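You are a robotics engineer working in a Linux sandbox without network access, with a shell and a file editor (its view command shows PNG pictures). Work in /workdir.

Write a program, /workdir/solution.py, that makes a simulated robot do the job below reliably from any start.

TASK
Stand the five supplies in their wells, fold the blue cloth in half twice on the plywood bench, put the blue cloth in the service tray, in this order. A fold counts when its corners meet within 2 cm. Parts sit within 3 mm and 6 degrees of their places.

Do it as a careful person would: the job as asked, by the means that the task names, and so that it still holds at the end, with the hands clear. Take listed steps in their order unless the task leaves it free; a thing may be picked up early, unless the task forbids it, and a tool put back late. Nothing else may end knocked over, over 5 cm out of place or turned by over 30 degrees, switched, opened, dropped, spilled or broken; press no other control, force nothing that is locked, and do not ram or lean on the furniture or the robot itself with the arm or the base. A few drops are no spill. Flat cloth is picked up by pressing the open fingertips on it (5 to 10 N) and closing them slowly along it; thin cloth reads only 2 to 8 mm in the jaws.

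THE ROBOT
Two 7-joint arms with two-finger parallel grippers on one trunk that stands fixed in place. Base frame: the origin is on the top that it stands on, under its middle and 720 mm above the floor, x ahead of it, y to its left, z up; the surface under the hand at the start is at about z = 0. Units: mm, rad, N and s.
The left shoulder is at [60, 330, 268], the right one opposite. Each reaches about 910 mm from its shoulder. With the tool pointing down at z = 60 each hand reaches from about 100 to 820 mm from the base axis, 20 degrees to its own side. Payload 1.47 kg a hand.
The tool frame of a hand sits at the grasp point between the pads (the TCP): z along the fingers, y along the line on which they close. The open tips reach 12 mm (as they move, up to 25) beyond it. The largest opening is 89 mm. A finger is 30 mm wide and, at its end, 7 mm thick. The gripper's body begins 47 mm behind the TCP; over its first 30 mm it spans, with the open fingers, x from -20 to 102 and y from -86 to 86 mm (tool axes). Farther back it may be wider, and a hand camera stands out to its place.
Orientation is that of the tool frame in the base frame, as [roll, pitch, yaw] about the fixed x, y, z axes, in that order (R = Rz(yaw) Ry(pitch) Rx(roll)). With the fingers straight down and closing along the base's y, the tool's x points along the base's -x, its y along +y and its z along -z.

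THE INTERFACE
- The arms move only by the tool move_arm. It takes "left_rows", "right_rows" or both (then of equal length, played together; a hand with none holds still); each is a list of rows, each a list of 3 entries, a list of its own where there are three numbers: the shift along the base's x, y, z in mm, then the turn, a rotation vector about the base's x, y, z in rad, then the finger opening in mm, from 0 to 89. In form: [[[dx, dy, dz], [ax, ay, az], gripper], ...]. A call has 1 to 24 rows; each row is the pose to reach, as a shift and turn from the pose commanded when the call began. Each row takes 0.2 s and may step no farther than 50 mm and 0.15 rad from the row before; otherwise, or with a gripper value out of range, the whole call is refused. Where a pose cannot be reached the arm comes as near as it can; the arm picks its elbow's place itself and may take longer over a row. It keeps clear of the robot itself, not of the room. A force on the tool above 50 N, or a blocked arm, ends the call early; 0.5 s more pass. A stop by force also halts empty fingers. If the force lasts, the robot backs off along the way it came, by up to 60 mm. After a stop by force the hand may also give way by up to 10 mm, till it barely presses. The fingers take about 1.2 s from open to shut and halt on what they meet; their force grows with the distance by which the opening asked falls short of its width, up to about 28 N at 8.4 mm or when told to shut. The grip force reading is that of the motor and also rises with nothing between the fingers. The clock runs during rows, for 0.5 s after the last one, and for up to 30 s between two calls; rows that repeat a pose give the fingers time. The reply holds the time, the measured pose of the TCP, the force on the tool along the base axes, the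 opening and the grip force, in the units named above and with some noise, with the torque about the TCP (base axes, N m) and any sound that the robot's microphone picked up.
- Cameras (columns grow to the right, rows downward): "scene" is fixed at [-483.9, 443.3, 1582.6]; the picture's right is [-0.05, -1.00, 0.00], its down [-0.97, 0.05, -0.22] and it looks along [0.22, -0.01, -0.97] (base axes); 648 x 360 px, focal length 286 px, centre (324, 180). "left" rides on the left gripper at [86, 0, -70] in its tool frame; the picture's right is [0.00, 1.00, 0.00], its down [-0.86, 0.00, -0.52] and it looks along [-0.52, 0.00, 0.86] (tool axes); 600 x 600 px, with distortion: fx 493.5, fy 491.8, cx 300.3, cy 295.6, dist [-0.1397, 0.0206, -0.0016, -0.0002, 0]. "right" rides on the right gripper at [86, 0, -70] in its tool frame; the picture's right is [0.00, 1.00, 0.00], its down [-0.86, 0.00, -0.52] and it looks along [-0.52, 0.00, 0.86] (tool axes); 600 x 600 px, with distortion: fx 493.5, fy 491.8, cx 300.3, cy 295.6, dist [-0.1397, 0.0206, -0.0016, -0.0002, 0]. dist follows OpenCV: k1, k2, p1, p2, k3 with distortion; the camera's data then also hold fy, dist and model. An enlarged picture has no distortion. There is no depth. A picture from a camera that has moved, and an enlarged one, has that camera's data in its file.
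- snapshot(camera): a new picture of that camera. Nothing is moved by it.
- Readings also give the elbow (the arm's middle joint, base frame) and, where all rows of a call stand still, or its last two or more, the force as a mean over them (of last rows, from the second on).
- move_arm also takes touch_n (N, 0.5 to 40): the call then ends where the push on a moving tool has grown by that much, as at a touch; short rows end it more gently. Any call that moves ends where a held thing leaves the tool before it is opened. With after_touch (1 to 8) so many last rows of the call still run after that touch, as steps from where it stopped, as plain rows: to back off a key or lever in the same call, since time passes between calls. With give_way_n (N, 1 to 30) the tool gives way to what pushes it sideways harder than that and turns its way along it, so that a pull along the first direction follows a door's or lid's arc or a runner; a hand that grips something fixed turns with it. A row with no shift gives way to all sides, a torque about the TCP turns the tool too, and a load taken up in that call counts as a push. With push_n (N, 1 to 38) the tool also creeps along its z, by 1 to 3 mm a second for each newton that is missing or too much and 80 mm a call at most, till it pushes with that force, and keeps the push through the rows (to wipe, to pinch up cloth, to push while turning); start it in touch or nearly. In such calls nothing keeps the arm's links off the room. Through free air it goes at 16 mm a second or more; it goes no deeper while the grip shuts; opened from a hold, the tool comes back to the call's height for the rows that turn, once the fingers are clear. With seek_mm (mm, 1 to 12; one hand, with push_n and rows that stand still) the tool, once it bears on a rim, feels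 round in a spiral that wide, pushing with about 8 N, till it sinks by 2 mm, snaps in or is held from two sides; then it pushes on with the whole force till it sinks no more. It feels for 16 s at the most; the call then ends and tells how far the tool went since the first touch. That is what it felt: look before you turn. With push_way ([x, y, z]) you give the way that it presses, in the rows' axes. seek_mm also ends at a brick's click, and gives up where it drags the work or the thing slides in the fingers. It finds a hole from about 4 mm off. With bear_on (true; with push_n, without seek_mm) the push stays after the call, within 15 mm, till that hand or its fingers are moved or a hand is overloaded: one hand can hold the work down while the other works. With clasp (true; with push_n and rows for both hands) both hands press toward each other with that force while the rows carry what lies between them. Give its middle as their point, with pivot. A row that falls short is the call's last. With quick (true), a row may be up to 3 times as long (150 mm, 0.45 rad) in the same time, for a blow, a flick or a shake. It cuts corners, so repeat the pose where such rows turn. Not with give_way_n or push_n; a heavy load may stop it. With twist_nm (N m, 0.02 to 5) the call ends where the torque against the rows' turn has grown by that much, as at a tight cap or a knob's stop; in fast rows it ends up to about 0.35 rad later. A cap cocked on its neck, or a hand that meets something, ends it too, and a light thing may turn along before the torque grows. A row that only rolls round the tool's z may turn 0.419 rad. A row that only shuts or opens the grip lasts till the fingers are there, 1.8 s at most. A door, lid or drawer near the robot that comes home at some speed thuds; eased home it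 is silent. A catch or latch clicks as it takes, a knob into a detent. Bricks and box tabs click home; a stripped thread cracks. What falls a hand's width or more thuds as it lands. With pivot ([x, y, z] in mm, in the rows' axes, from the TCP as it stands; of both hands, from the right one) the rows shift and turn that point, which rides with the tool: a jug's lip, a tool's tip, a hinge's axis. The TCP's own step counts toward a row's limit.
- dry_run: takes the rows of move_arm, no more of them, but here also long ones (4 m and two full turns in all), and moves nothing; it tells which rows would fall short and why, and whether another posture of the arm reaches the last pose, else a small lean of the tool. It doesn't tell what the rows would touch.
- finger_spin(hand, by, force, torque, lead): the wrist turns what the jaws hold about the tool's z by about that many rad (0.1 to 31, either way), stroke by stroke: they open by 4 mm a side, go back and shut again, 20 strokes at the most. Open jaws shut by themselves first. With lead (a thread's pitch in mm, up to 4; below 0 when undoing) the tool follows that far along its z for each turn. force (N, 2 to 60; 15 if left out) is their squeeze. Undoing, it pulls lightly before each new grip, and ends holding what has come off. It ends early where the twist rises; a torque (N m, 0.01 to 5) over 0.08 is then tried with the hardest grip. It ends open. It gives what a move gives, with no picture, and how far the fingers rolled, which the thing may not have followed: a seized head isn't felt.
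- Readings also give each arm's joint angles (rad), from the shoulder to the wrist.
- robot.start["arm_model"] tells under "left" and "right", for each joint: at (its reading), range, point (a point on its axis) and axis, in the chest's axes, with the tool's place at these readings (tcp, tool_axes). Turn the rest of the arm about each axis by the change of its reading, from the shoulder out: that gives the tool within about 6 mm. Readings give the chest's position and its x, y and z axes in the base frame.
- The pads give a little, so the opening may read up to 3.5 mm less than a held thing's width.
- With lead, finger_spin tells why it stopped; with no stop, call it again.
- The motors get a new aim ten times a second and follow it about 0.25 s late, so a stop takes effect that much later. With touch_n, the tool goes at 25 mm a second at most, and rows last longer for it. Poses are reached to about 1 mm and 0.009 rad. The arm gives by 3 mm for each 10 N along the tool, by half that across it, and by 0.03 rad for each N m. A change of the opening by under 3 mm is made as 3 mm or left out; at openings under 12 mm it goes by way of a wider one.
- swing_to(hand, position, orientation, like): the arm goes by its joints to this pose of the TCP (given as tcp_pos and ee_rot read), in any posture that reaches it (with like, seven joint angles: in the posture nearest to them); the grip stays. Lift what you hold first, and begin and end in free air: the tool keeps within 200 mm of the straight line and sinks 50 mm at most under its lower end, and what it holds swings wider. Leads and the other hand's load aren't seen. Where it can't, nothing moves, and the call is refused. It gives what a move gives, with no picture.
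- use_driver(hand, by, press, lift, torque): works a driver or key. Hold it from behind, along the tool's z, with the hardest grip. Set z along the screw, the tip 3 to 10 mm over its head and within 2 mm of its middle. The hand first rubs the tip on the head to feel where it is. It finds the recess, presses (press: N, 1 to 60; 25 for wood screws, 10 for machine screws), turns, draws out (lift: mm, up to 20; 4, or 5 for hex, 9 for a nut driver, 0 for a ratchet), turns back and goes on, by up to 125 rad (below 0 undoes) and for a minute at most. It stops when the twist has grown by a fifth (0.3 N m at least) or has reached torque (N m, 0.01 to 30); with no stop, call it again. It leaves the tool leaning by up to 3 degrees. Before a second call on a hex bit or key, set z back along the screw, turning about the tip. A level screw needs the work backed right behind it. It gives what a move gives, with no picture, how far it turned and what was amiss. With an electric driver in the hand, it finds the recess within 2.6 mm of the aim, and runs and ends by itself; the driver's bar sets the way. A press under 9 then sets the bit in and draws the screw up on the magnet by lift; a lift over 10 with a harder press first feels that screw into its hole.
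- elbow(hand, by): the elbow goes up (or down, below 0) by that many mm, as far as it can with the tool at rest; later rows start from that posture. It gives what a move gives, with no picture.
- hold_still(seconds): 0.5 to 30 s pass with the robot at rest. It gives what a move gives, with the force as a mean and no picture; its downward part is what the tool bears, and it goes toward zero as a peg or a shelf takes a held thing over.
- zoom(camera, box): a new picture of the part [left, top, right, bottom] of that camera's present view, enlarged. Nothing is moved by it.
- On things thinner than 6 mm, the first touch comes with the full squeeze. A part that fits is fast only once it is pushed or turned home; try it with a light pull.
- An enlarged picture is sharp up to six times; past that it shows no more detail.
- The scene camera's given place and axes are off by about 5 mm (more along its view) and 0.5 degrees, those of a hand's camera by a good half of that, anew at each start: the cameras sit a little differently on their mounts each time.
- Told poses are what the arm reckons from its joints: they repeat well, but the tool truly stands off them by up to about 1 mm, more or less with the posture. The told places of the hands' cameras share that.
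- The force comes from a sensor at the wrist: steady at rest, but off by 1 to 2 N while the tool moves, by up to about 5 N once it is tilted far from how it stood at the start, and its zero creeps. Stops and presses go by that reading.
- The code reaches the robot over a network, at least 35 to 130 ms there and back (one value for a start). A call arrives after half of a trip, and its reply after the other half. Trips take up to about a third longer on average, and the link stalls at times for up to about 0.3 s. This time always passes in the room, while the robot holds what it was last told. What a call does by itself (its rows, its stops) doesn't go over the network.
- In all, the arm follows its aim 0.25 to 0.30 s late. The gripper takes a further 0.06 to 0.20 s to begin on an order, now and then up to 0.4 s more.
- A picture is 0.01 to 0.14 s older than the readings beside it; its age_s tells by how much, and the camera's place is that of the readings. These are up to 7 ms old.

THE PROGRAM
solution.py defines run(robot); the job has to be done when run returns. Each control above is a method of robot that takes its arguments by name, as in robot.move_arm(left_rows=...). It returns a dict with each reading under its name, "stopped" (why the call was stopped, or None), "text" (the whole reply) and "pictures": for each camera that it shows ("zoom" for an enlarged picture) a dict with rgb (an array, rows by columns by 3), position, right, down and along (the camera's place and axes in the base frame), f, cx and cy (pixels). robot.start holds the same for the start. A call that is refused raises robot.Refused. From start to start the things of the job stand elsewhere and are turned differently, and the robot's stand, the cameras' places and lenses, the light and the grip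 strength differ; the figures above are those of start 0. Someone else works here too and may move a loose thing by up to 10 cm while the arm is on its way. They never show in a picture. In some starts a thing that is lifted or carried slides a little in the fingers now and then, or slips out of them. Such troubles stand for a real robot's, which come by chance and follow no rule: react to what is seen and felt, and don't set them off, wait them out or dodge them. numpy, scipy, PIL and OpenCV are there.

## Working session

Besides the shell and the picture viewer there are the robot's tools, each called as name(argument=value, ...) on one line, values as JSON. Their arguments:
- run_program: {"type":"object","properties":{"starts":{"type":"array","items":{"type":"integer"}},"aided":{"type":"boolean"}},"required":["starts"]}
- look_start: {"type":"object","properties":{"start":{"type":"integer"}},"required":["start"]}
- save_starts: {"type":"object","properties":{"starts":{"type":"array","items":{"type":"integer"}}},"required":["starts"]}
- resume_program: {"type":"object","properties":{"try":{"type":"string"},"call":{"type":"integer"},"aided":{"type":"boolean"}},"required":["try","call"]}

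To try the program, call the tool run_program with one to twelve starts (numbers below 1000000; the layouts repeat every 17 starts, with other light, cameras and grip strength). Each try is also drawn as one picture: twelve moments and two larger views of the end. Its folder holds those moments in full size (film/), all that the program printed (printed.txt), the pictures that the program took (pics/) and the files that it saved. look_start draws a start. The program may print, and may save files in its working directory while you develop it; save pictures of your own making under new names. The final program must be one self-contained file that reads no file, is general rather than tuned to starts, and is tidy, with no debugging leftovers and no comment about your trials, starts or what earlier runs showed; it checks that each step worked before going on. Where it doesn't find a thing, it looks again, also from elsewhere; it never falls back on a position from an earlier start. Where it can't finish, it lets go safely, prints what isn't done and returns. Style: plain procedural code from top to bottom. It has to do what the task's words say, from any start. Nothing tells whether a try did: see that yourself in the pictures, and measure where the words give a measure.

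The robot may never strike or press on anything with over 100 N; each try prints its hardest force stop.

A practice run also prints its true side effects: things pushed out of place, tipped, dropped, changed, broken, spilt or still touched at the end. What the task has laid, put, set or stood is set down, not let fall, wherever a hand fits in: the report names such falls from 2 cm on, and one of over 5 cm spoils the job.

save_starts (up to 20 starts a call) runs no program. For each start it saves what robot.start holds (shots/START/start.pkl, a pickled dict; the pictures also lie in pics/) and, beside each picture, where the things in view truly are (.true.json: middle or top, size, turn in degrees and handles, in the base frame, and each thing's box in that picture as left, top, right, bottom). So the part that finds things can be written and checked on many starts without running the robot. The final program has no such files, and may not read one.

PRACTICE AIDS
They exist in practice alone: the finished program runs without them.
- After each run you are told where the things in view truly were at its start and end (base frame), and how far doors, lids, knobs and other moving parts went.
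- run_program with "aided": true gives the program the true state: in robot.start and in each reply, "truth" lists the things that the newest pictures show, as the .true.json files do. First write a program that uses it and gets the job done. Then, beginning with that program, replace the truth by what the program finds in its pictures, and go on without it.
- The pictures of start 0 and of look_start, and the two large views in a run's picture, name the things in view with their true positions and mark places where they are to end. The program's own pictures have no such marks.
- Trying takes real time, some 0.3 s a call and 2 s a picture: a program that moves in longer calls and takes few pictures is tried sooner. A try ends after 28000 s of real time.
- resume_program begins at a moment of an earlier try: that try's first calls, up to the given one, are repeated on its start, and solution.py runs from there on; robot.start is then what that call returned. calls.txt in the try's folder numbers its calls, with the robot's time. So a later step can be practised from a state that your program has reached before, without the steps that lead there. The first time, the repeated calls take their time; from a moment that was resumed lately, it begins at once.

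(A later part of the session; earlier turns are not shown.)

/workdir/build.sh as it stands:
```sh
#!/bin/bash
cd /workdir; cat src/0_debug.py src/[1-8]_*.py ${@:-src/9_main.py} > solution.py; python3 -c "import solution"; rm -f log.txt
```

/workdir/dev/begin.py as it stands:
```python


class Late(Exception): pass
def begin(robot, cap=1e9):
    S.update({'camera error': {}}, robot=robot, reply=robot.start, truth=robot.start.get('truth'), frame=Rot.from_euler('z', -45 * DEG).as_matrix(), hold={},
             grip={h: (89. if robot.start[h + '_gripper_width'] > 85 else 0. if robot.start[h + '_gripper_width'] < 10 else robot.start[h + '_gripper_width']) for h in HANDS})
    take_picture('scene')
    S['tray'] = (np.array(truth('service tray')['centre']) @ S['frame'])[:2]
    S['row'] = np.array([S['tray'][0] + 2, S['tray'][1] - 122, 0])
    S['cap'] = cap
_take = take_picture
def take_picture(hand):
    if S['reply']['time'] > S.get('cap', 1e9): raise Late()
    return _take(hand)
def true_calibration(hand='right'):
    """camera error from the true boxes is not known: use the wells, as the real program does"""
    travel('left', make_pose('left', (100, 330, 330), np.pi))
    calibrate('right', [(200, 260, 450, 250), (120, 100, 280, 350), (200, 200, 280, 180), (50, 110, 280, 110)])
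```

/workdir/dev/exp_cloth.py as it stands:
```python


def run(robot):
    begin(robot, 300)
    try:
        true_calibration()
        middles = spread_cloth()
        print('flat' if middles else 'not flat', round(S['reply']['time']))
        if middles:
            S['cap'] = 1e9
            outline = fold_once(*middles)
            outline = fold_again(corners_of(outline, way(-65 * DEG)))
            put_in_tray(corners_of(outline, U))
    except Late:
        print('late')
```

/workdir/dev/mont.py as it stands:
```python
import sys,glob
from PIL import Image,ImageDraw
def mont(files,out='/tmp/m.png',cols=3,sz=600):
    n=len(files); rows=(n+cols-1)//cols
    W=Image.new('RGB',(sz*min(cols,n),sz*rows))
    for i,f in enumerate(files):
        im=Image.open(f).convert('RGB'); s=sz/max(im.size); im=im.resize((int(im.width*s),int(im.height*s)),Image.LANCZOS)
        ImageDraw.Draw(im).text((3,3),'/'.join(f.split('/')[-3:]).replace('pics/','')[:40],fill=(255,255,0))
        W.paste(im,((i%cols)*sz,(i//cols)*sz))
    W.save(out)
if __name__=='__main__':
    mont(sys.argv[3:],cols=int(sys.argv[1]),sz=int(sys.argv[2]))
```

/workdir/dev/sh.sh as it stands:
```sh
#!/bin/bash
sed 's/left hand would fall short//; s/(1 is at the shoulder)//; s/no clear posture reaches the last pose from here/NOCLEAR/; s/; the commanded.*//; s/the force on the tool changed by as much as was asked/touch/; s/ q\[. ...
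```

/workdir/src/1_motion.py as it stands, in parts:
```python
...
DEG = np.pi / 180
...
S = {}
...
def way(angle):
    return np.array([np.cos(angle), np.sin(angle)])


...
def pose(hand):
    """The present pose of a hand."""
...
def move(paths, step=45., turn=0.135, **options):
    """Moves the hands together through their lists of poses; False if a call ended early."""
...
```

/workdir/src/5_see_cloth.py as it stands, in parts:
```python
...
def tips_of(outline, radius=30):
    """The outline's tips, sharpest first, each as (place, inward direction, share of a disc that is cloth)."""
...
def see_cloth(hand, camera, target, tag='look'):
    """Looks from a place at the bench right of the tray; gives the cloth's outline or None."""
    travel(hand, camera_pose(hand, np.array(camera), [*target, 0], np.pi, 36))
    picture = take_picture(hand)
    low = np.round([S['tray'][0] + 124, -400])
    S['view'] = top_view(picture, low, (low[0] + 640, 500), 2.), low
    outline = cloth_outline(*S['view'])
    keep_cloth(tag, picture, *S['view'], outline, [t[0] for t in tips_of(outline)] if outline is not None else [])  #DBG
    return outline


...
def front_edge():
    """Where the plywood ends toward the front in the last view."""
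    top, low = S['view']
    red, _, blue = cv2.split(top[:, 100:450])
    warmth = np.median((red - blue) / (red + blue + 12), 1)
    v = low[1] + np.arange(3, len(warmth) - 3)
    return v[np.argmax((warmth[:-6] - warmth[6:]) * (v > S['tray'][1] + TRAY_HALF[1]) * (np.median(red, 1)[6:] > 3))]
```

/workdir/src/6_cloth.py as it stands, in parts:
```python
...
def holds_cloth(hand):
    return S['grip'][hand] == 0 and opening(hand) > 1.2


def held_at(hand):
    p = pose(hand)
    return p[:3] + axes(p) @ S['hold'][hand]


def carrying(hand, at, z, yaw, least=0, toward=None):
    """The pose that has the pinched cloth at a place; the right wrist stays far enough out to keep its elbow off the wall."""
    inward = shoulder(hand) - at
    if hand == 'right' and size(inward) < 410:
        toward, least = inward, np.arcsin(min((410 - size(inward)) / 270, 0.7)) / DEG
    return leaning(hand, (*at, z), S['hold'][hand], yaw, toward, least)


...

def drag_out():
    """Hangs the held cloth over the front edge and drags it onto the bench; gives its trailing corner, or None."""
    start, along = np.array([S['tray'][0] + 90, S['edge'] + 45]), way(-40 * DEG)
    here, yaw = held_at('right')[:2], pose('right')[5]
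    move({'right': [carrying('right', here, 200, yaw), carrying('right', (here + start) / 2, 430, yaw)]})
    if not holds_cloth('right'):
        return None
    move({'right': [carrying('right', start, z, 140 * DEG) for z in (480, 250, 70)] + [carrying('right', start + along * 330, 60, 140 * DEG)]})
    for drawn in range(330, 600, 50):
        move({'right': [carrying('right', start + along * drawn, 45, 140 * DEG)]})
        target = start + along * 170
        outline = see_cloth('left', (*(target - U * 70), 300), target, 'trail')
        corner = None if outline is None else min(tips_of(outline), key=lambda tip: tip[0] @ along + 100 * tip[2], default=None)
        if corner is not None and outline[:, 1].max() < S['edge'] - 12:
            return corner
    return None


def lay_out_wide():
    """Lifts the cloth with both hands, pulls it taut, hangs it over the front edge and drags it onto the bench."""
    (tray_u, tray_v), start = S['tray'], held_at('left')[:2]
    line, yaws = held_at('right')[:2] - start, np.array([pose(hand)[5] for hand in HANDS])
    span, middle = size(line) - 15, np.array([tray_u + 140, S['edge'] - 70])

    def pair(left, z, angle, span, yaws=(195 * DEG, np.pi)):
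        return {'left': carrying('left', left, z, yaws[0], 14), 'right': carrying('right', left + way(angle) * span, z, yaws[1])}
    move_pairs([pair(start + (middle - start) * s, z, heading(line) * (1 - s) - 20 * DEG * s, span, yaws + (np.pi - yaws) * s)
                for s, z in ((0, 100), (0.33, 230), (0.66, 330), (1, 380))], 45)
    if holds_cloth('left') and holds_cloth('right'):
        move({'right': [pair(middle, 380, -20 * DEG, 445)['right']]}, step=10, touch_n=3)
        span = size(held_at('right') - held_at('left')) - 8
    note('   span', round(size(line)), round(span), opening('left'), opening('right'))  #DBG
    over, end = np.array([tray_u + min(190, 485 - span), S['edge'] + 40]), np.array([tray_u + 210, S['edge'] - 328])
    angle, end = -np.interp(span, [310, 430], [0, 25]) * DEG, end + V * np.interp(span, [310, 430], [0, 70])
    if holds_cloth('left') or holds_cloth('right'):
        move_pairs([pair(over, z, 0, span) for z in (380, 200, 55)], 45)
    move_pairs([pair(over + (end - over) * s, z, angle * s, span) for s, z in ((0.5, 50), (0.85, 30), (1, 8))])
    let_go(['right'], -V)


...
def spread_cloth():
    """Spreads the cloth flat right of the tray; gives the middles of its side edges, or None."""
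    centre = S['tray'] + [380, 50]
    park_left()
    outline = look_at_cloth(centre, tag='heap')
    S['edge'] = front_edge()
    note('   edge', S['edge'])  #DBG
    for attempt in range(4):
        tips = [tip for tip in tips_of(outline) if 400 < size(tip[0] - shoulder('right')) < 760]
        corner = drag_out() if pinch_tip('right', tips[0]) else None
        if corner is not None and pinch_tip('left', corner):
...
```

```bash
cd /workdir && python3 dev/mont.py 3 520 runs/027_start1/K01_heap.png runs/027_start3/K01_heap.png runs/027_start15/K01_heap.png
```

```text
(no output)
```

View /tmp/m.png

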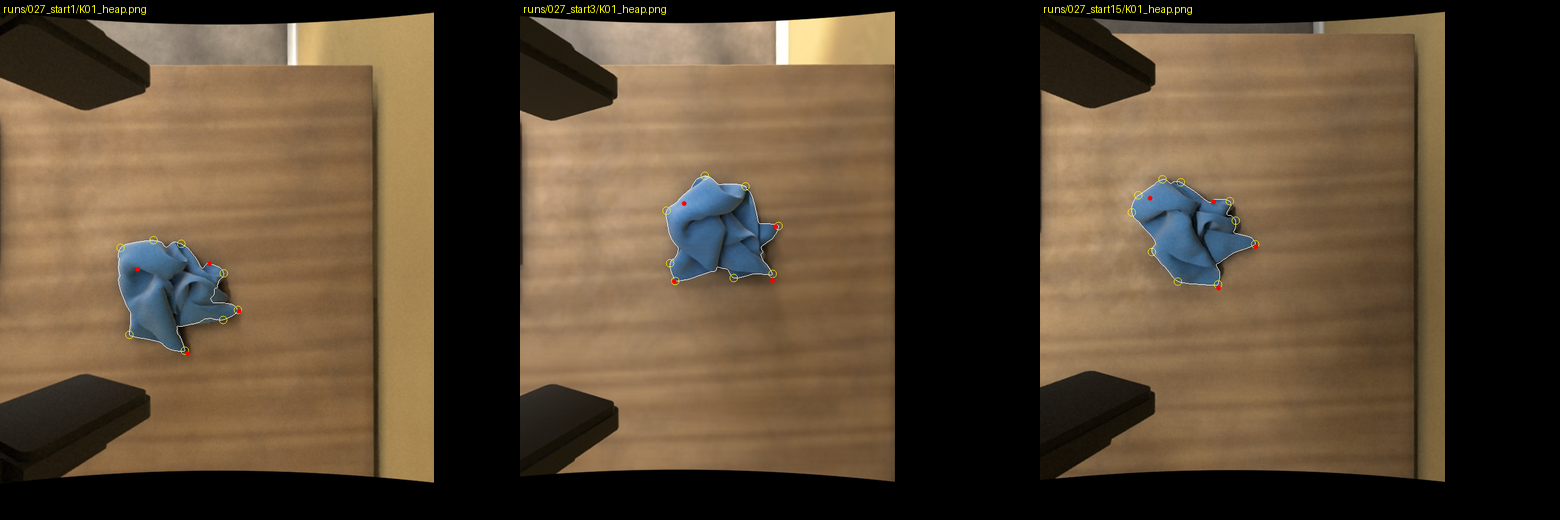

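```bash
cd /workdir && sed -i 's/\[\*target, 0\], np.pi, 36))/[*target, 0], np.pi))/; s/top\[:, 100:450\]/top[:, 180:430]/' src/5_see_cloth.py && sed -i "s/centre = S\['tray'\] + \[380, 50\]/centre = S['tray'] + [365, 55]/" src/6_cloth.py && ./build.sh dev/begin.py dev/exp_cloth.py
```

```text
(no output)
```

run_program(starts=[0,1,2,3,4,5,6,7,8,15], aided=true)

```text
start 0: the program ran to its end; ended at 213 s after 146 calls; force stops 0; side effects: none; picture: runs/036_start0/film.png
truly, at the start (base frame, mm): contact spray can middle [162.0, -55.0, 62.0], turned 104.0 degrees; flux bottle middle [249.0, 13.0, 47.0], turned -58.0 degrees; solder tube middle [131.0, 18.0, 47.0], turned -116.0 degrees; paste jar middle [175.0, 136.0, 36.0], turned -151.0 degrees; blue cloth middle [616.0, -557.0, 20.0], its own corners [[680.0, -662.0, 4.0], [686.0, -559.0, 2.0], [576.0, -476.0, 1.0], [577.0, -641.0, 5.0]], 24% lying open; plywood bench top [134.0, -219.0, 0.0], turned 135.0 degrees; service tray top [370.0, -153.0, 4.0], turned 135.0 degrees; service tray middle [346.0, -177.0, 15.0], turned 135.0 degrees; supplies mat middle [203.0, 25.0, 6.0], turned 136.0 degrees
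truly, at the end (base frame, mm): contact spray can middle [162.0, -55.0, 62.0], turned 104.0 degrees; flux bottle middle [249.0, 13.0, 47.0], turned -58.0 degrees; solder tube middle [131.0, 18.0, 47.0], turned -116.0 degrees; blue cloth middle [737.0, -414.0, 5.0], its own corners [[666.0, -651.0, 4.0], [667.0, -323.0, 1.0], [787.0, -233.0, -46.0], [695.0, -328.0, 4.0]], 34% lying open; plywood bench top [134.0, -219.0, 0.0], turned 135.0 degrees; service tray top [370.0, -153.0, 4.0], turned 135.0 degrees; supplies mat middle [203.0, 25.0, 6.0], turned 136.0 degrees
not flat 212

start 1: the program ran to its end; ended at 246 s after 152 calls; force stops 0; side effects: none; picture: runs/036_start1/film.png
truly, at the start (base frame, mm): contact spray can middle [99.0, 173.0, 62.0], turned 23.0 degrees; flux bottle middle [139.0, 110.0, 47.0], turned 151.0 degrees; glue tube middle [10.0, 170.0, 10.0], turned 43.0 degrees; paste jar middle [194.0, 144.0, 36.0], turned -33.0 degrees; blue cloth middle [483.0, -496.0, 21.0], its own corners [[532.0, -598.0, 8.0], [554.0, -506.0, 1.0], [461.0, -427.0, 1.0], [420.0, -587.0, 9.0]], 22% lying open; plywood bench top [64.0, -148.0, 0.0], turned 135.0 degrees; service tray top [300.0, -82.0, 4.0], turned 135.0 degrees; service tray middle [276.0, -106.0, 15.0], turned 135.0 degrees; supplies mat middle [134.0, 106.0, 6.0], turned 135.0 degrees
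truly, at the end (base frame, mm): contact spray can middle [99.0, 173.0, 62.0], turned 23.0 degrees; flux bottle middle [139.0, 110.0, 47.0], turned 151.0 degrees; glue tube middle [10.0, 170.0, 10.0], turned 43.0 degrees; paste jar middle [194.0, 144.0, 36.0], turned -33.0 degrees; blue cloth middle [656.0, -384.0, 4.0], its own corners [[754.0, -356.0, 4.0], [595.0, -162.0, 1.0], [765.0, -330.0, 3.0], [593.0, -582.0, 11.0]], 43% lying open; plywood bench top [64.0, -148.0, 0.0], turned 135.0 degrees; service tray top [300.0, -82.0, 4.0], turned 135.0 degrees; service tray middle [276.0, -106.0, 15.0], turned 135.0 degrees; supplies mat middle [134.0, 106.0, 6.0], turned 135.0 degrees
not flat 246

start 2: the program ran to its end; ended at 185 s after 102 calls; force stops 0; side effects: none; picture: runs/036_start2/film.png
truly, at the start (base frame, mm): contact spray can middle [147.0, -28.0, 62.0], turned -109.0 degrees; flux bottle middle [65.0, 171.0, 16.0], turned 45.0 degrees; solder tube middle [249.0, 184.0, 12.0], turned -36.0 degrees; glue tube middle [120.0, 214.0, 10.0], turned 40.0 degrees; paste jar middle [124.0, 49.0, 36.0], turned 52.0 degrees; blue cloth middle [532.0, -486.0, 24.0], its own corners [[607.0, -559.0, 3.0], [600.0, -480.0, 1.0], [505.0, -403.0, 2.0], [486.0, -577.0, 1.0]], 19% lying open; plywood bench top [99.0, -184.0, 0.0], turned 135.0 degrees; service tray top [335.0, -117.0, 4.0], turned 135.0 degrees; service tray middle [311.0, -141.0, 15.0], turned 135.0 degrees; supplies mat middle [170.0, 71.0, 6.0], turned 135.0 degrees
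truly, at the end (base frame, mm): contact spray can middle [147.0, -28.0, 62.0], turned -109.0 degrees; flux bottle middle [65.0, 171.0, 16.0], turned 45.0 degrees; solder tube middle [249.0, 184.0, 12.0], turned -36.0 degrees; glue tube middle [120.0, 214.0, 10.0], turned 40.0 degrees; paste jar middle [124.0, 49.0, 36.0], turned 52.0 degrees; blue cloth middle [690.0, -410.0, 9.0], its own corners [[629.0, -638.0, 1.0], [719.0, -330.0, 1.0], [806.0, -228.0, 2.0], [660.0, -318.0, 4.0]], 28% lying open; plywood bench top [99.0, -184.0, 0.0], turned 135.0 degrees; service tray top [335.0, -117.0, 4.0], turned 135.0 degrees; supplies mat middle [170.0, 71.0, 6.0], turned 135.0 degrees; service tray middle [311.0, -141.0, 15.0], turned 135.0 degrees
not flat 184

start 3: the program ran to its end; ended at 223 s after 146 calls; force stops 0; side effects: none; picture: runs/036_start3/film.png
truly, at the start (base frame, mm): contact spray can middle [182.0, -20.0, 62.0], turned 41.0 degrees; flux bottle middle [325.0, 113.0, 16.0], turned 134.0 degrees; paste jar middle [181.0, 157.0, 36.0], turned 10.0 degrees; blue cloth middle [650.0, -525.0, 22.0], its own corners [[656.0, -648.0, 17.0], [724.0, -587.0, 17.0], [642.0, -451.0, 2.0], [537.0, -532.0, 1.0]], 21% lying open; plywood bench top [134.0, -219.0, 0.0], turned 135.0 degrees; service tray top [370.0, -153.0, 4.0], turned 135.0 degrees; service tray middle [346.0, -177.0, 15.0], turned 135.0 degrees; supplies mat middle [184.0, 44.0, 6.0], turned 134.0 degrees
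truly, at the end (base frame, mm): contact spray can middle [182.0, -20.0, 62.0], turned 41.0 degrees; flux bottle middle [325.0, 113.0, 16.0], turned 134.0 degrees; paste jar middle [181.0, 157.0, 36.0], turned 10.0 degrees; blue cloth middle [726.0, -413.0, 3.0], its own corners [[645.0, -648.0, 2.0], [797.0, -358.0, 2.0], [830.0, -269.0, -75.0], [731.0, -351.0, 1.0]], 36% lying open; plywood bench top [134.0, -219.0, 0.0], turned 135.0 degrees; service tray top [370.0, -153.0, 4.0], turned 135.0 degrees; supplies mat middle [184.0, 44.0, 6.0], turned 134.0 degrees
not flat 223

start 4: the program ran to its end; ended at 227 s after 146 calls; force stops 0; side effects: none; picture: runs/036_start4/film.png
truly, at the start (base frame, mm): contact spray can middle [235.0, 30.0, 62.0], turned 41.0 degrees; flux bottle middle [128.0, -6.0, 47.0], turned 164.0 degrees; solder tube middle [314.0, 61.0, 47.0], turned -116.0 degrees; glue tube middle [131.0, -85.0, 10.0], turned 129.0 degrees; blue cloth middle [640.0, -556.0, 21.0], its own corners [[640.0, -674.0, 1.0], [713.0, -604.0, 1.0], [637.0, -485.0, 1.0], [590.0, -624.0, 6.0]], 21% lying open; plywood bench top [134.0, -219.0, 0.0], turned 135.0 degrees; service tray top [370.0, -153.0, 4.0], turned 135.0 degrees; service tray middle [346.0, -177.0, 15.0], turned 135.0 degrees; supplies mat middle [176.0, 69.0, 6.0], turned 131.0 degrees
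truly, at the end (base frame, mm): contact spray can middle [235.0, 30.0, 62.0], turned 41.0 degrees; flux bottle middle [128.0, -6.0, 47.0], turned 164.0 degrees; solder tube middle [314.0, 61.0, 47.0], turned -116.0 degrees; glue tube middle [131.0, -85.0, 10.0], turned 129.0 degrees; paste jar middle [188.0, 87.0, 36.0], turned 138.0 degrees; blue cloth middle [726.0, -418.0, 5.0], its own corners [[667.0, -645.0, 1.0], [720.0, -345.0, 3.0], [845.0, -297.0, -74.0], [748.0, -337.0, 1.0]], 34% lying open; plywood bench top [134.0, -219.0, 0.0], turned 135.0 degrees; service tray top [370.0, -153.0, 4.0], turned 135.0 degrees; supplies mat middle [176.0, 69.0, 6.0], turned 131.0 degrees
not flat 227

start 5: the program ran to its end; ended at 219 s after 146 calls; force stops 0; side effects: none; picture: runs/036_start5/film.png
truly, at the start (base frame, mm): contact spray can middle [87.0, -57.0, 19.0], turned 140.0 degrees; flux bottle middle [132.0, 176.0, 47.0], turned 153.0 degrees; paste jar middle [249.0, 142.0, 36.0], turned -78.0 degrees; blue cloth middle [589.0, -484.0, 22.0], its own corners [[658.0, -576.0, 10.0], [662.0, -492.0, 1.0], [576.0, -359.0, 2.0], [535.0, -576.0, 1.0]], 23% lying open; plywood bench top [99.0, -184.0, 0.0], turned 135.0 degrees; service tray top [335.0, -117.0, 4.0], turned 135.0 degrees; service tray middle [311.0, -141.0, 15.0], turned 135.0 degrees; supplies mat middle [183.0, 85.0, 6.0], turned 141.0 degrees
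truly, at the end (base frame, mm): contact spray can middle [87.0, -57.0, 19.0], turned 140.0 degrees; flux bottle middle [132.0, 176.0, 47.0], turned 153.0 degrees; paste jar middle [249.0, 142.0, 36.0], turned -78.0 degrees; blue cloth middle [693.0, -376.0, 3.0], its own corners [[630.0, -611.0, 2.0], [670.0, -296.0, 1.0], [810.0, -242.0, -81.0], [589.0, -299.0, 1.0]], 39% lying open; plywood bench top [99.0, -184.0, 0.0], turned 135.0 degrees; service tray top [335.0, -117.0, 4.0], turned 135.0 degrees; supplies mat middle [183.0, 85.0, 6.0], turned 141.0 degrees; service tray middle [311.0, -141.0, 15.0], turned 135.0 degrees
not flat 219

start 6: the program ran to its end; ended at 214 s after 147 calls; force stops 0; side effects: none; picture: runs/036_start6/film.png
truly, at the start (base frame, mm): contact spray can middle [184.0, 59.0, 62.0], turned 41.0 degrees; flux bottle middle [196.0, -39.0, 47.0], turned -137.0 degrees; solder tube middle [183.0, 159.0, 47.0], turned -149.0 degrees; glue tube middle [263.0, 112.0, 42.0], turned -81.0 degrees; paste jar middle [240.0, 6.0, 36.0], turned -123.0 degrees; blue cloth middle [583.0, -537.0, 22.0], its own corners [[600.0, -658.0, 1.0], [649.0, -555.0, 1.0], [581.0, -459.0, 1.0], [526.0, -615.0, 2.0]], 22% lying open; service tray top [370.0, -153.0, 4.0], turned 135.0 degrees; service tray middle [346.0, -177.0, 15.0], turned 135.0 degrees; supplies mat middle [198.0, 42.0, 6.0], turned 134.0 degrees
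truly, at the end (base frame, mm): contact spray can middle [184.0, 59.0, 62.0], turned 41.0 degrees; flux bottle middle [196.0, -39.0, 47.0], turned -137.0 degrees; solder tube middle [183.0, 159.0, 47.0], turned -149.0 degrees; glue tube middle [263.0, 112.0, 42.0], turned -81.0 degrees; paste jar middle [240.0, 6.0, 36.0], turned -123.0 degrees; blue cloth middle [731.0, -416.0, 3.0], its own corners [[652.0, -649.0, 8.0], [684.0, -331.0, 2.0], [810.0, -253.0, -60.0], [794.0, -360.0, 1.0]], 44% lying open; plywood bench top [134.0, -219.0, 0.0], turned 135.0 degrees; service tray top [370.0, -153.0, 4.0], turned 135.0 degrees; supplies mat middle [198.0, 42.0, 6.0], turned 134.0 degrees; service tray middle [346.0, -177.0, 15.0], turned 135.0 degrees
not flat 214

start 7: the program ran to its end; ended at 191 s after 124 calls; force stops 0; side effects: none; picture: runs/036_start7/film.png
truly, at the start (base frame, mm): contact spray can middle [141.0, -39.0, 62.0], turned -34.0 degrees; flux bottle middle [105.0, 116.0, 47.0], turned -11.0 degrees; solder tube middle [122.0, 40.0, 47.0], turned 132.0 degrees; glue tube middle [243.0, 185.0, 10.0], turned -52.0 degrees; paste jar middle [233.0, 48.0, 36.0], turned 19.0 degrees; blue cloth middle [528.0, -497.0, 20.0], its own corners [[628.0, -580.0, 9.0], [605.0, -502.0, 1.0], [489.0, -401.0, 1.0], [509.0, -562.0, 26.0]], 24% lying open; plywood bench top [99.0, -184.0, 0.0], turned 135.0 degrees; service tray top [335.0, -117.0, 4.0], turned 135.0 degrees; service tray middle [311.0, -141.0, 15.0], turned 135.0 degrees; supplies mat middle [163.0, 76.0, 6.0], turned 132.0 degrees
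truly, at the end (base frame, mm): contact spray can middle [141.0, -39.0, 62.0], turned -34.0 degrees; flux bottle middle [105.0, 116.0, 47.0], turned -11.0 degrees; solder tube middle [122.0, 40.0, 47.0], turned 132.0 degrees; glue tube middle [243.0, 185.0, 10.0], turned -52.0 degrees; paste jar middle [233.0, 48.0, 36.0], turned 19.0 degrees; blue cloth middle [689.0, -388.0, 4.0], its own corners [[626.0, -613.0, 2.0], [671.0, -281.0, 1.0], [819.0, -248.0, -62.0], [635.0, -318.0, 12.0]], 37% lying open; plywood bench top [99.0, -184.0, 0.0], turned 135.0 degrees; service tray top [335.0, -117.0, 4.0], turned 135.0 degrees; supplies mat middle [163.0, 76.0, 6.0], turned 132.0 degrees; service tray middle [311.0, -141.0, 15.0], turned 135.0 degrees
not flat 190

start 8: the program ran to its end; ended at 217 s after 146 calls; force stops 0; side effects: none; picture: runs/036_start8/film.png
truly, at the start (base frame, mm): contact spray can middle [76.0, 152.0, 19.0], turned -132.0 degrees; flux bottle middle [118.0, 45.0, 47.0], turned 135.0 degrees; solder tube middle [151.0, -103.0, 12.0], turned 139.0 degrees; glue tube middle [312.0, 3.0, 42.0], turned -110.0 degrees; paste jar middle [273.0, 175.0, 22.0], turned -47.0 degrees; blue cloth middle [590.0, -598.0, 21.0], its own corners [[658.0, -687.0, 8.0], [667.0, -590.0, 1.0], [561.0, -501.0, 1.0], [540.0, -690.0, 1.0]], 20% lying open; plywood bench top [134.0, -219.0, 0.0], turned 135.0 degrees; service tray top [370.0, -153.0, 4.0], turned 135.0 degrees; service tray middle [346.0, -177.0, 15.0], turned 135.0 degrees; supplies mat middle [205.0, 35.0, 6.0], turned 135.0 degrees
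truly, at the end (base frame, mm): contact spray can middle [76.0, 152.0, 19.0], turned -132.0 degrees; flux bottle middle [118.0, 45.0, 47.0], turned 135.0 degrees; glue tube middle [312.0, 3.0, 42.0], turned -110.0 degrees; paste jar middle [273.0, 175.0, 22.0], turned -47.0 degrees; blue cloth middle [720.0, -418.0, 6.0], its own corners [[665.0, -651.0, 2.0], [767.0, -369.0, 1.0], [811.0, -236.0, -40.0], [706.0, -335.0, 1.0]], 30% lying open; plywood bench top [134.0, -219.0, 0.0], turned 135.0 degrees; service tray top [370.0, -153.0, 4.0], turned 135.0 degrees; supplies mat middle [205.0, 35.0, 6.0], turned 135.0 degrees
not flat 217

start 15: the program ran to its end; ended at 221 s after 146 calls; force stops 0; side effects: none; picture: runs/036_start15/film.png
truly, at the start (base frame, mm): contact spray can middle [216.0, 65.0, 62.0], turned -113.0 degrees; flux bottle middle [114.0, 159.0, 47.0], turned 14.0 degrees; solder tube middle [125.0, 67.0, 47.0], turned 105.0 degrees; glue tube middle [171.0, 123.0, 42.0], turned 141.0 degrees; paste jar middle [237.0, 149.0, 36.0], turned 62.0 degrees; blue cloth middle [558.0, -431.0, 22.0], its own corners [[617.0, -528.0, 10.0], [620.0, -424.0, 1.0], [548.0, -343.0, 1.0], [523.0, -533.0, 2.0]], 20% lying open; plywood bench top [134.0, -149.0, 0.0], turned 135.0 degrees; service tray top [371.0, -82.0, 4.0], turned 135.0 degrees; service tray middle [346.0, -106.0, 15.0], turned 135.0 degrees; supplies mat middle [197.0, 119.0, 6.0], turned 135.0 degrees
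truly, at the end (base frame, mm): contact spray can middle [216.0, 65.0, 62.0], turned -113.0 degrees; solder tube middle [125.0, 67.0, 47.0], turned 105.0 degrees; glue tube middle [171.0, 123.0, 42.0], turned 141.0 degrees; blue cloth middle [735.0, -340.0, 3.0], its own corners [[668.0, -574.0, 8.0], [752.0, -270.0, 2.0], [858.0, -214.0, -82.0], [764.0, -273.0, 1.0]], 36% lying open; plywood bench top [134.0, -149.0, 0.0], turned 135.0 degrees; service tray top [371.0, -82.0, 4.0], turned 135.0 degrees; supplies mat middle [197.0, 119.0, 6.0], turned 135.0 degrees; service tray middle [346.0, -106.0, 15.0], turned 135.0 degrees
not flat 221
```

```bash
cd /workdir; cat > dev/seq.py <<'E'
import sys,glob,cv2,numpy as np
# seq.py run ncols start[:offset]... : rows of top views (SKIP env: tags to leave out)
import os
run=sys.argv[1]; n=int(sys.argv[2]); rows=[]; skip=os.environ.get('SKIP','trail').split(','); only=os.environ.get('ONLY')
sz=int(1560/n)
for s in sys.argv[3:]:
    s,_,k0=s.partition(':'); k0=int(k0 or 0)
    fs=[f for f in sorted(glob.glob(f'/workdir/runs/{run}_start{s}/K*.png')) if not any(k and k in f for k in skip) and (not only or any(k in f for k in only.split(',')))][k0:][:n]; ims=[]
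    for f in fs:
        im=cv2.imread(f); H,W=im.shape[:2]
        im=im[60:680,0:600]; im=cv2.resize(im,(sz,int(sz*620/600)),interpolation=cv2.INTER_AREA)
        cv2.putText(im,s+' '+f.split('/')[-1][1:-4],(2,12),0,0.4,(0,255,255),1); ims.append(im)
    ims+=[np.zeros((int(sz*620/600),sz,3),np.uint8)]*(n-len(ims)); rows.append(np.hstack(ims))
cv2.imwrite('/tmp/m.png',np.vstack(rows))
E
python3 dev/seq.py 036 8 0 1 2 7 15; grep -v "CLOTH\|dry" runs/036_start2/log.txt | sed -n '12,60p' | bash dev/sh.sh 120
```

```text
  22.1  l [200.6 380.2 330.2] l[20. -0.] y180 F[-0.1 -0.3  0.1] w35.6
  24.6 swing r [647.1 175.6 485.8] l[31. -0.] y180 F[-0.5 -0.2 -0.2] w88.8
   edge 370.0
  26.8 swing r [797.3  28.3 134.1] l[-0. -0.] y199 F[-0.3  0.3 -0.7] w88.8
  28.1  r [798.1  26.8 135.3] l[0. 0.] y199 F[-0.2 -0.4 -0.1] w32.0
  29.8  r [797.3  28.   31.8] l[ 0. -0.] y199 F[-0.6 -0.   0.1] w32.0
  34.4  r [799.5  30.8  27.8] l[0. 0.] y200 F[-1.   0.8  7.5] w3.2
  35.2  r [797.2  28.8  34.8] l[-0.  0.] y200 F[-0.2 -0.1 -0.3] w2.8
   pinched {'right': 2.8}
  38.4  r [603.2 221.4 452. ] l[ 0. -0.] y200 F[-0.7 -0.1 -0.7] w2.8
  44.6  r [504.9 336.7  88.8] l[ 0. -0.] y140 F[-0.2  0.1 -0.3] w2.8
  46.4  r [662.7 201.7  81.9] l[0. 0.] y140 F[-0.6 -0.1 -0.6] w2.8
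  48.0  r [662.9 203.   67.4] l[-0. -0.] y140 F[-0.5 -0.1 -0.1] w2.8
  50.8 swing l [457.3 305.3 190.5] l[44. -0.] y180 F[ 0.1 -0.4  0.4] w35.6
  52.1  l [456.9 306.2 188.7] l[44.  0.] y180 F[-0.2 -0.4  0.3] w88.8
  53.5  r [700.1 170.5  66.7] l[0. 0.] y140 F[-0.8  0.2 -0.5] w2.8
  54.3 swing l [457.1 306.2 189.6] l[44. -0.] y180 F[-0.3 -0.3  0.5] w88.8
  55.5  r [739.1 138.6  66.7] l[-0. -0.] y140 F[-0.3 -0.1 -0.5] w2.8
  56.3 swing l [457.2 306.  189.6] l[44. -0.] y180 F[-0.1 -0.3  0.2] w88.8
  57.6  r [778.2 106.5  67.1] l[-0.  0.] y140 F[-0.7 -0.3 -0.4] w2.8
  58.4 swing l [457.2 306.  189.6] l[44. -0.] y180 F[ 0.  -0.3  0.2] w88.8
  59.8  r [816.4  74.   67. ] l[ 0. -0.] y140 F[-0.4 -0.2  0.2] w2.8
  60.6 swing l [457.4 306.  189.6] l[44. -0.] y180 F[ 0.  -0.4  0.3] w88.8
  61.9  r [853.9  43.   66.9] l[0. 0.] y140 F[-0.4  0.4  0. ] w2.8
  62.7 swing l [457.3 306.1 189.6] l[44. -0.] y180 F[-0.1 -0.4  0.2] w88.8
  65.0  r [854.2  23.6 177.2] l[0. 0.] y140 F[-0.7 -0.1 -0.1] w31.5
  67.5 swing l [199.3 380.2 329.9] l[20. -0.] y180 F[-0.1 -0.   0.3] w88.8
  68.9  l [201.2 379.9 329.5] l[20.  0.] y180 F[-0.2 -0.1  0.2] w36.1
  71.2 swing r [648.8 174.8 485.4] l[31. -0.] y180 F[-0.4 -0.  -0.5] w31.5
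  73.3  r [645.3 174.9 485.7] l[32.  0.] y180 F[-0.2 -0.4 -0.3] w88.8
  75.1 swing r [845.8  55.4 134.2] l[-0.  0.] y123 F[-0.6 -0.1 -0.6] w88.8
  76.5  r [845.6  55.7 135.2] l[ 0. -0.] y123 F[-0.1  0.3 -0.1] w32.0
  78.1  r [846.4  55.2  32.4] l[ 0. -0.] y123 F[-0.5  0.1  0. ] w32.0
  81.5  r [848.8  56.3  29. ] l[0. 0.] y123 F[-0.5 -0.2  7.4] w2.8
  82.3  r [846.3  55.6  36.5] l[-0.  0.] y123 F[-0.8 -0.1  0. ] w2.8
   pinched {'right': 2.8}
  85.9  r [626.4 233.4 452.4] l[4. 4.] y123 F[-0.6 -0.  -0.6] w2.3
  91.4  r [629.7 230.4  83.3] l[0. 0.] y140 F[-0.9  0.6 -0.4] w2.3
  93.0  r [662.2 204.1  81.4] l[-0. -0.] y140 F[-0.8  0.4 -0.9] w2.3
  94.6  r [663.1 200.6  68. ] l[0. 0.] y140 F[-0.4  0.4 -0.3] w2.3
  97.1 swing l [457.6 305.3 190.2] l[44. -0.] y180 F[ 0.4 -0.6  0.6] w36.1
  98.5  l [456.4 306.  189.4] l[44.  0.] y180 F[ 0.3 -0.3  0.2] w88.3
  99.7  r [701.2 171.   66.5] l[-0.  0.] y140 F[-0.6  0.4 -0.2] w2.3
 100.5 swing l [457.3 306.4 189.6] l[44.  0.] y180 F[ 0.  -0.1  0.2] w88.3
 101.7  r [738.4 139.2  66.2] l[-0.  0.] y140 F[-0.3  0.1 -0.7] w2.3
 102.6 swing l [457.4 306.2 189.7] l[44.  0.] y180 F[ 0.1 -0.2  0.1] w88.3
 103.8  r [777.6 107.1  66.9] l[0. 0.] y140 F[-0.4  0.3 -0.4] w2.3
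 104.7 swing l [457.4 306.2 189.7] l[44.  0.] y180 F[ 0.1 -0.1  0.1] w88.3
 106.1  r [815.7  73.7  68. ] l[0. 0.] y140 F[-0.6  0.1 -0.5] w2.3
```

View /tmp/m.png

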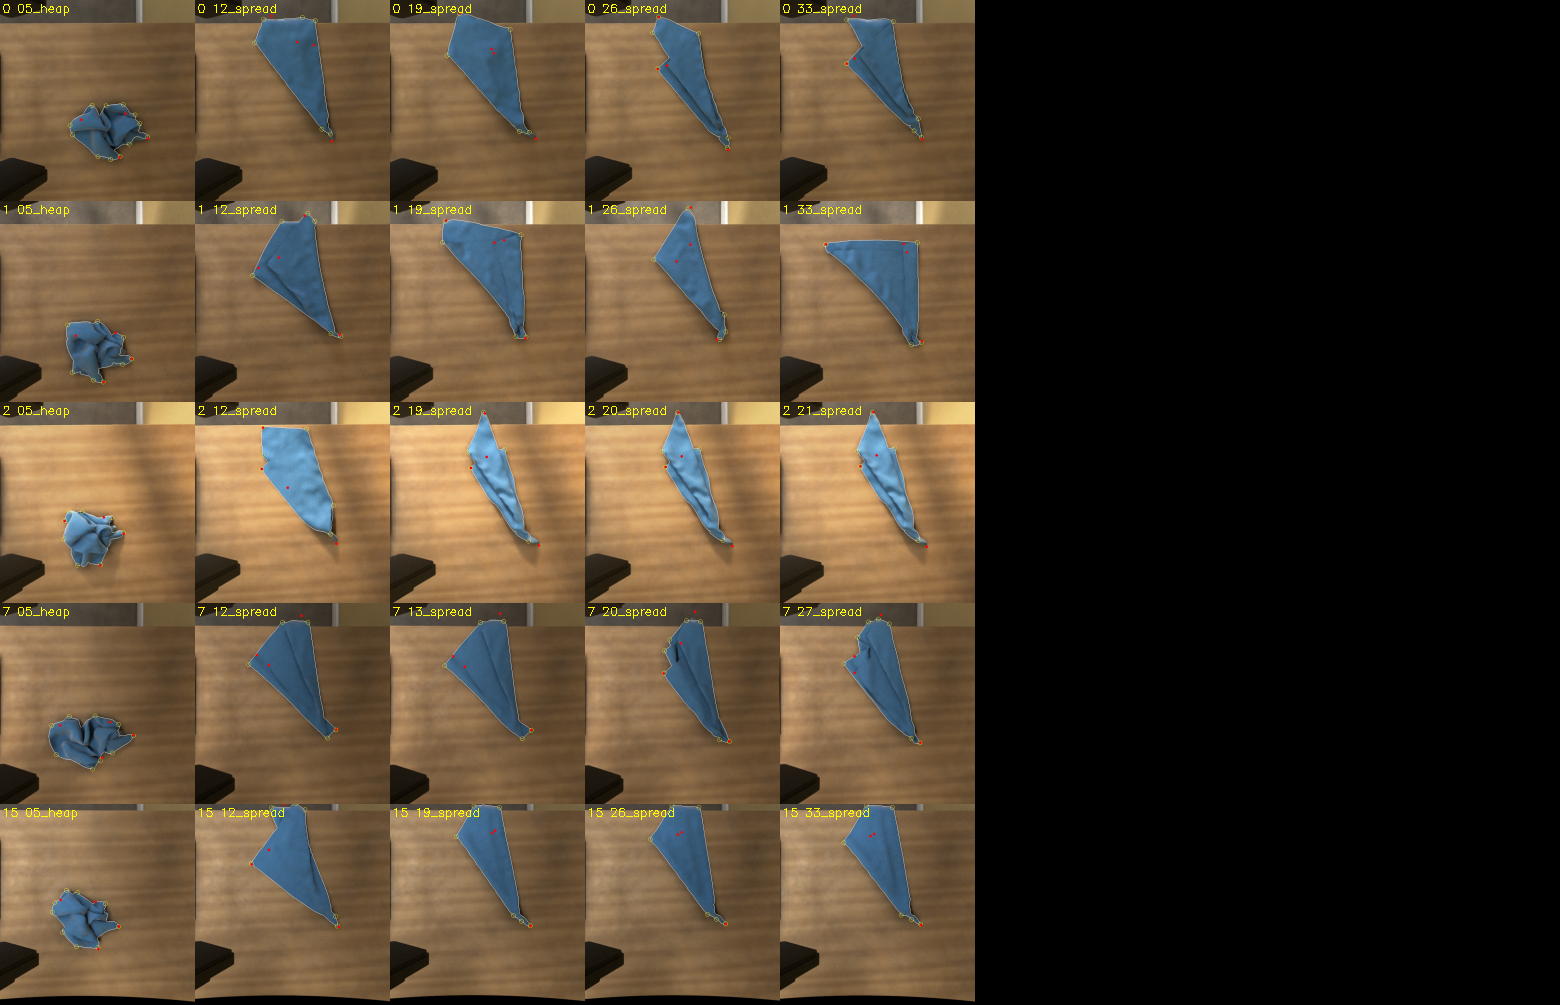

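```bash
cd /workdir && python3 - <<'E'
s=open('src/6_cloth.py').read()
a=s.index('def drag_out'); b=s.index('def lay_out_wide')
s=s[:a]+'''def drag_out():
    """Hangs the held cloth over the front edge and drags it onto the bench; gives its trailing corner, or None."""
    start, along = np.array([max(S['tray'][0] + 155, 490), S['edge'] + 45]), way(-80 * DEG)
    here, yaw = held_at('right')[:2], pose('right')[5]
    move({'right': [carrying('right', here, 200, yaw), carrying('right', (here + start) / 2, 430, yaw)]})
    if not holds_cloth('right'):
        return None
    move({'right': [carrying('right', start, z, np.pi) for z in (480, 250, 70)] + [carrying('right', start + along * 380, 60, np.pi)]})
    target, drawn = start + along * 110, 380
    while drawn < 580:
        outline = see_cloth('left', (*(target - U * 50), 300), target, 'trail')
        if outline is not None and outline[:, 1].max() < S['edge'] - 8:
            return min(tips_of(outline), key=lambda tip: tip[0] @ along + 100 * tip[2], default=None)
        drawn += 48
        move({'right': [carrying('right', start + along * drawn, 45, np.pi)]})
    return None


'''+s[b:]
open('src/6_cloth.py','w').write(s)
E
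sed -i 's/begin(robot, 300)/begin(robot, 230)/' dev/exp_cloth.py; ./build.sh dev/begin.py dev/exp_cloth.py
```

```text
(no output)
```

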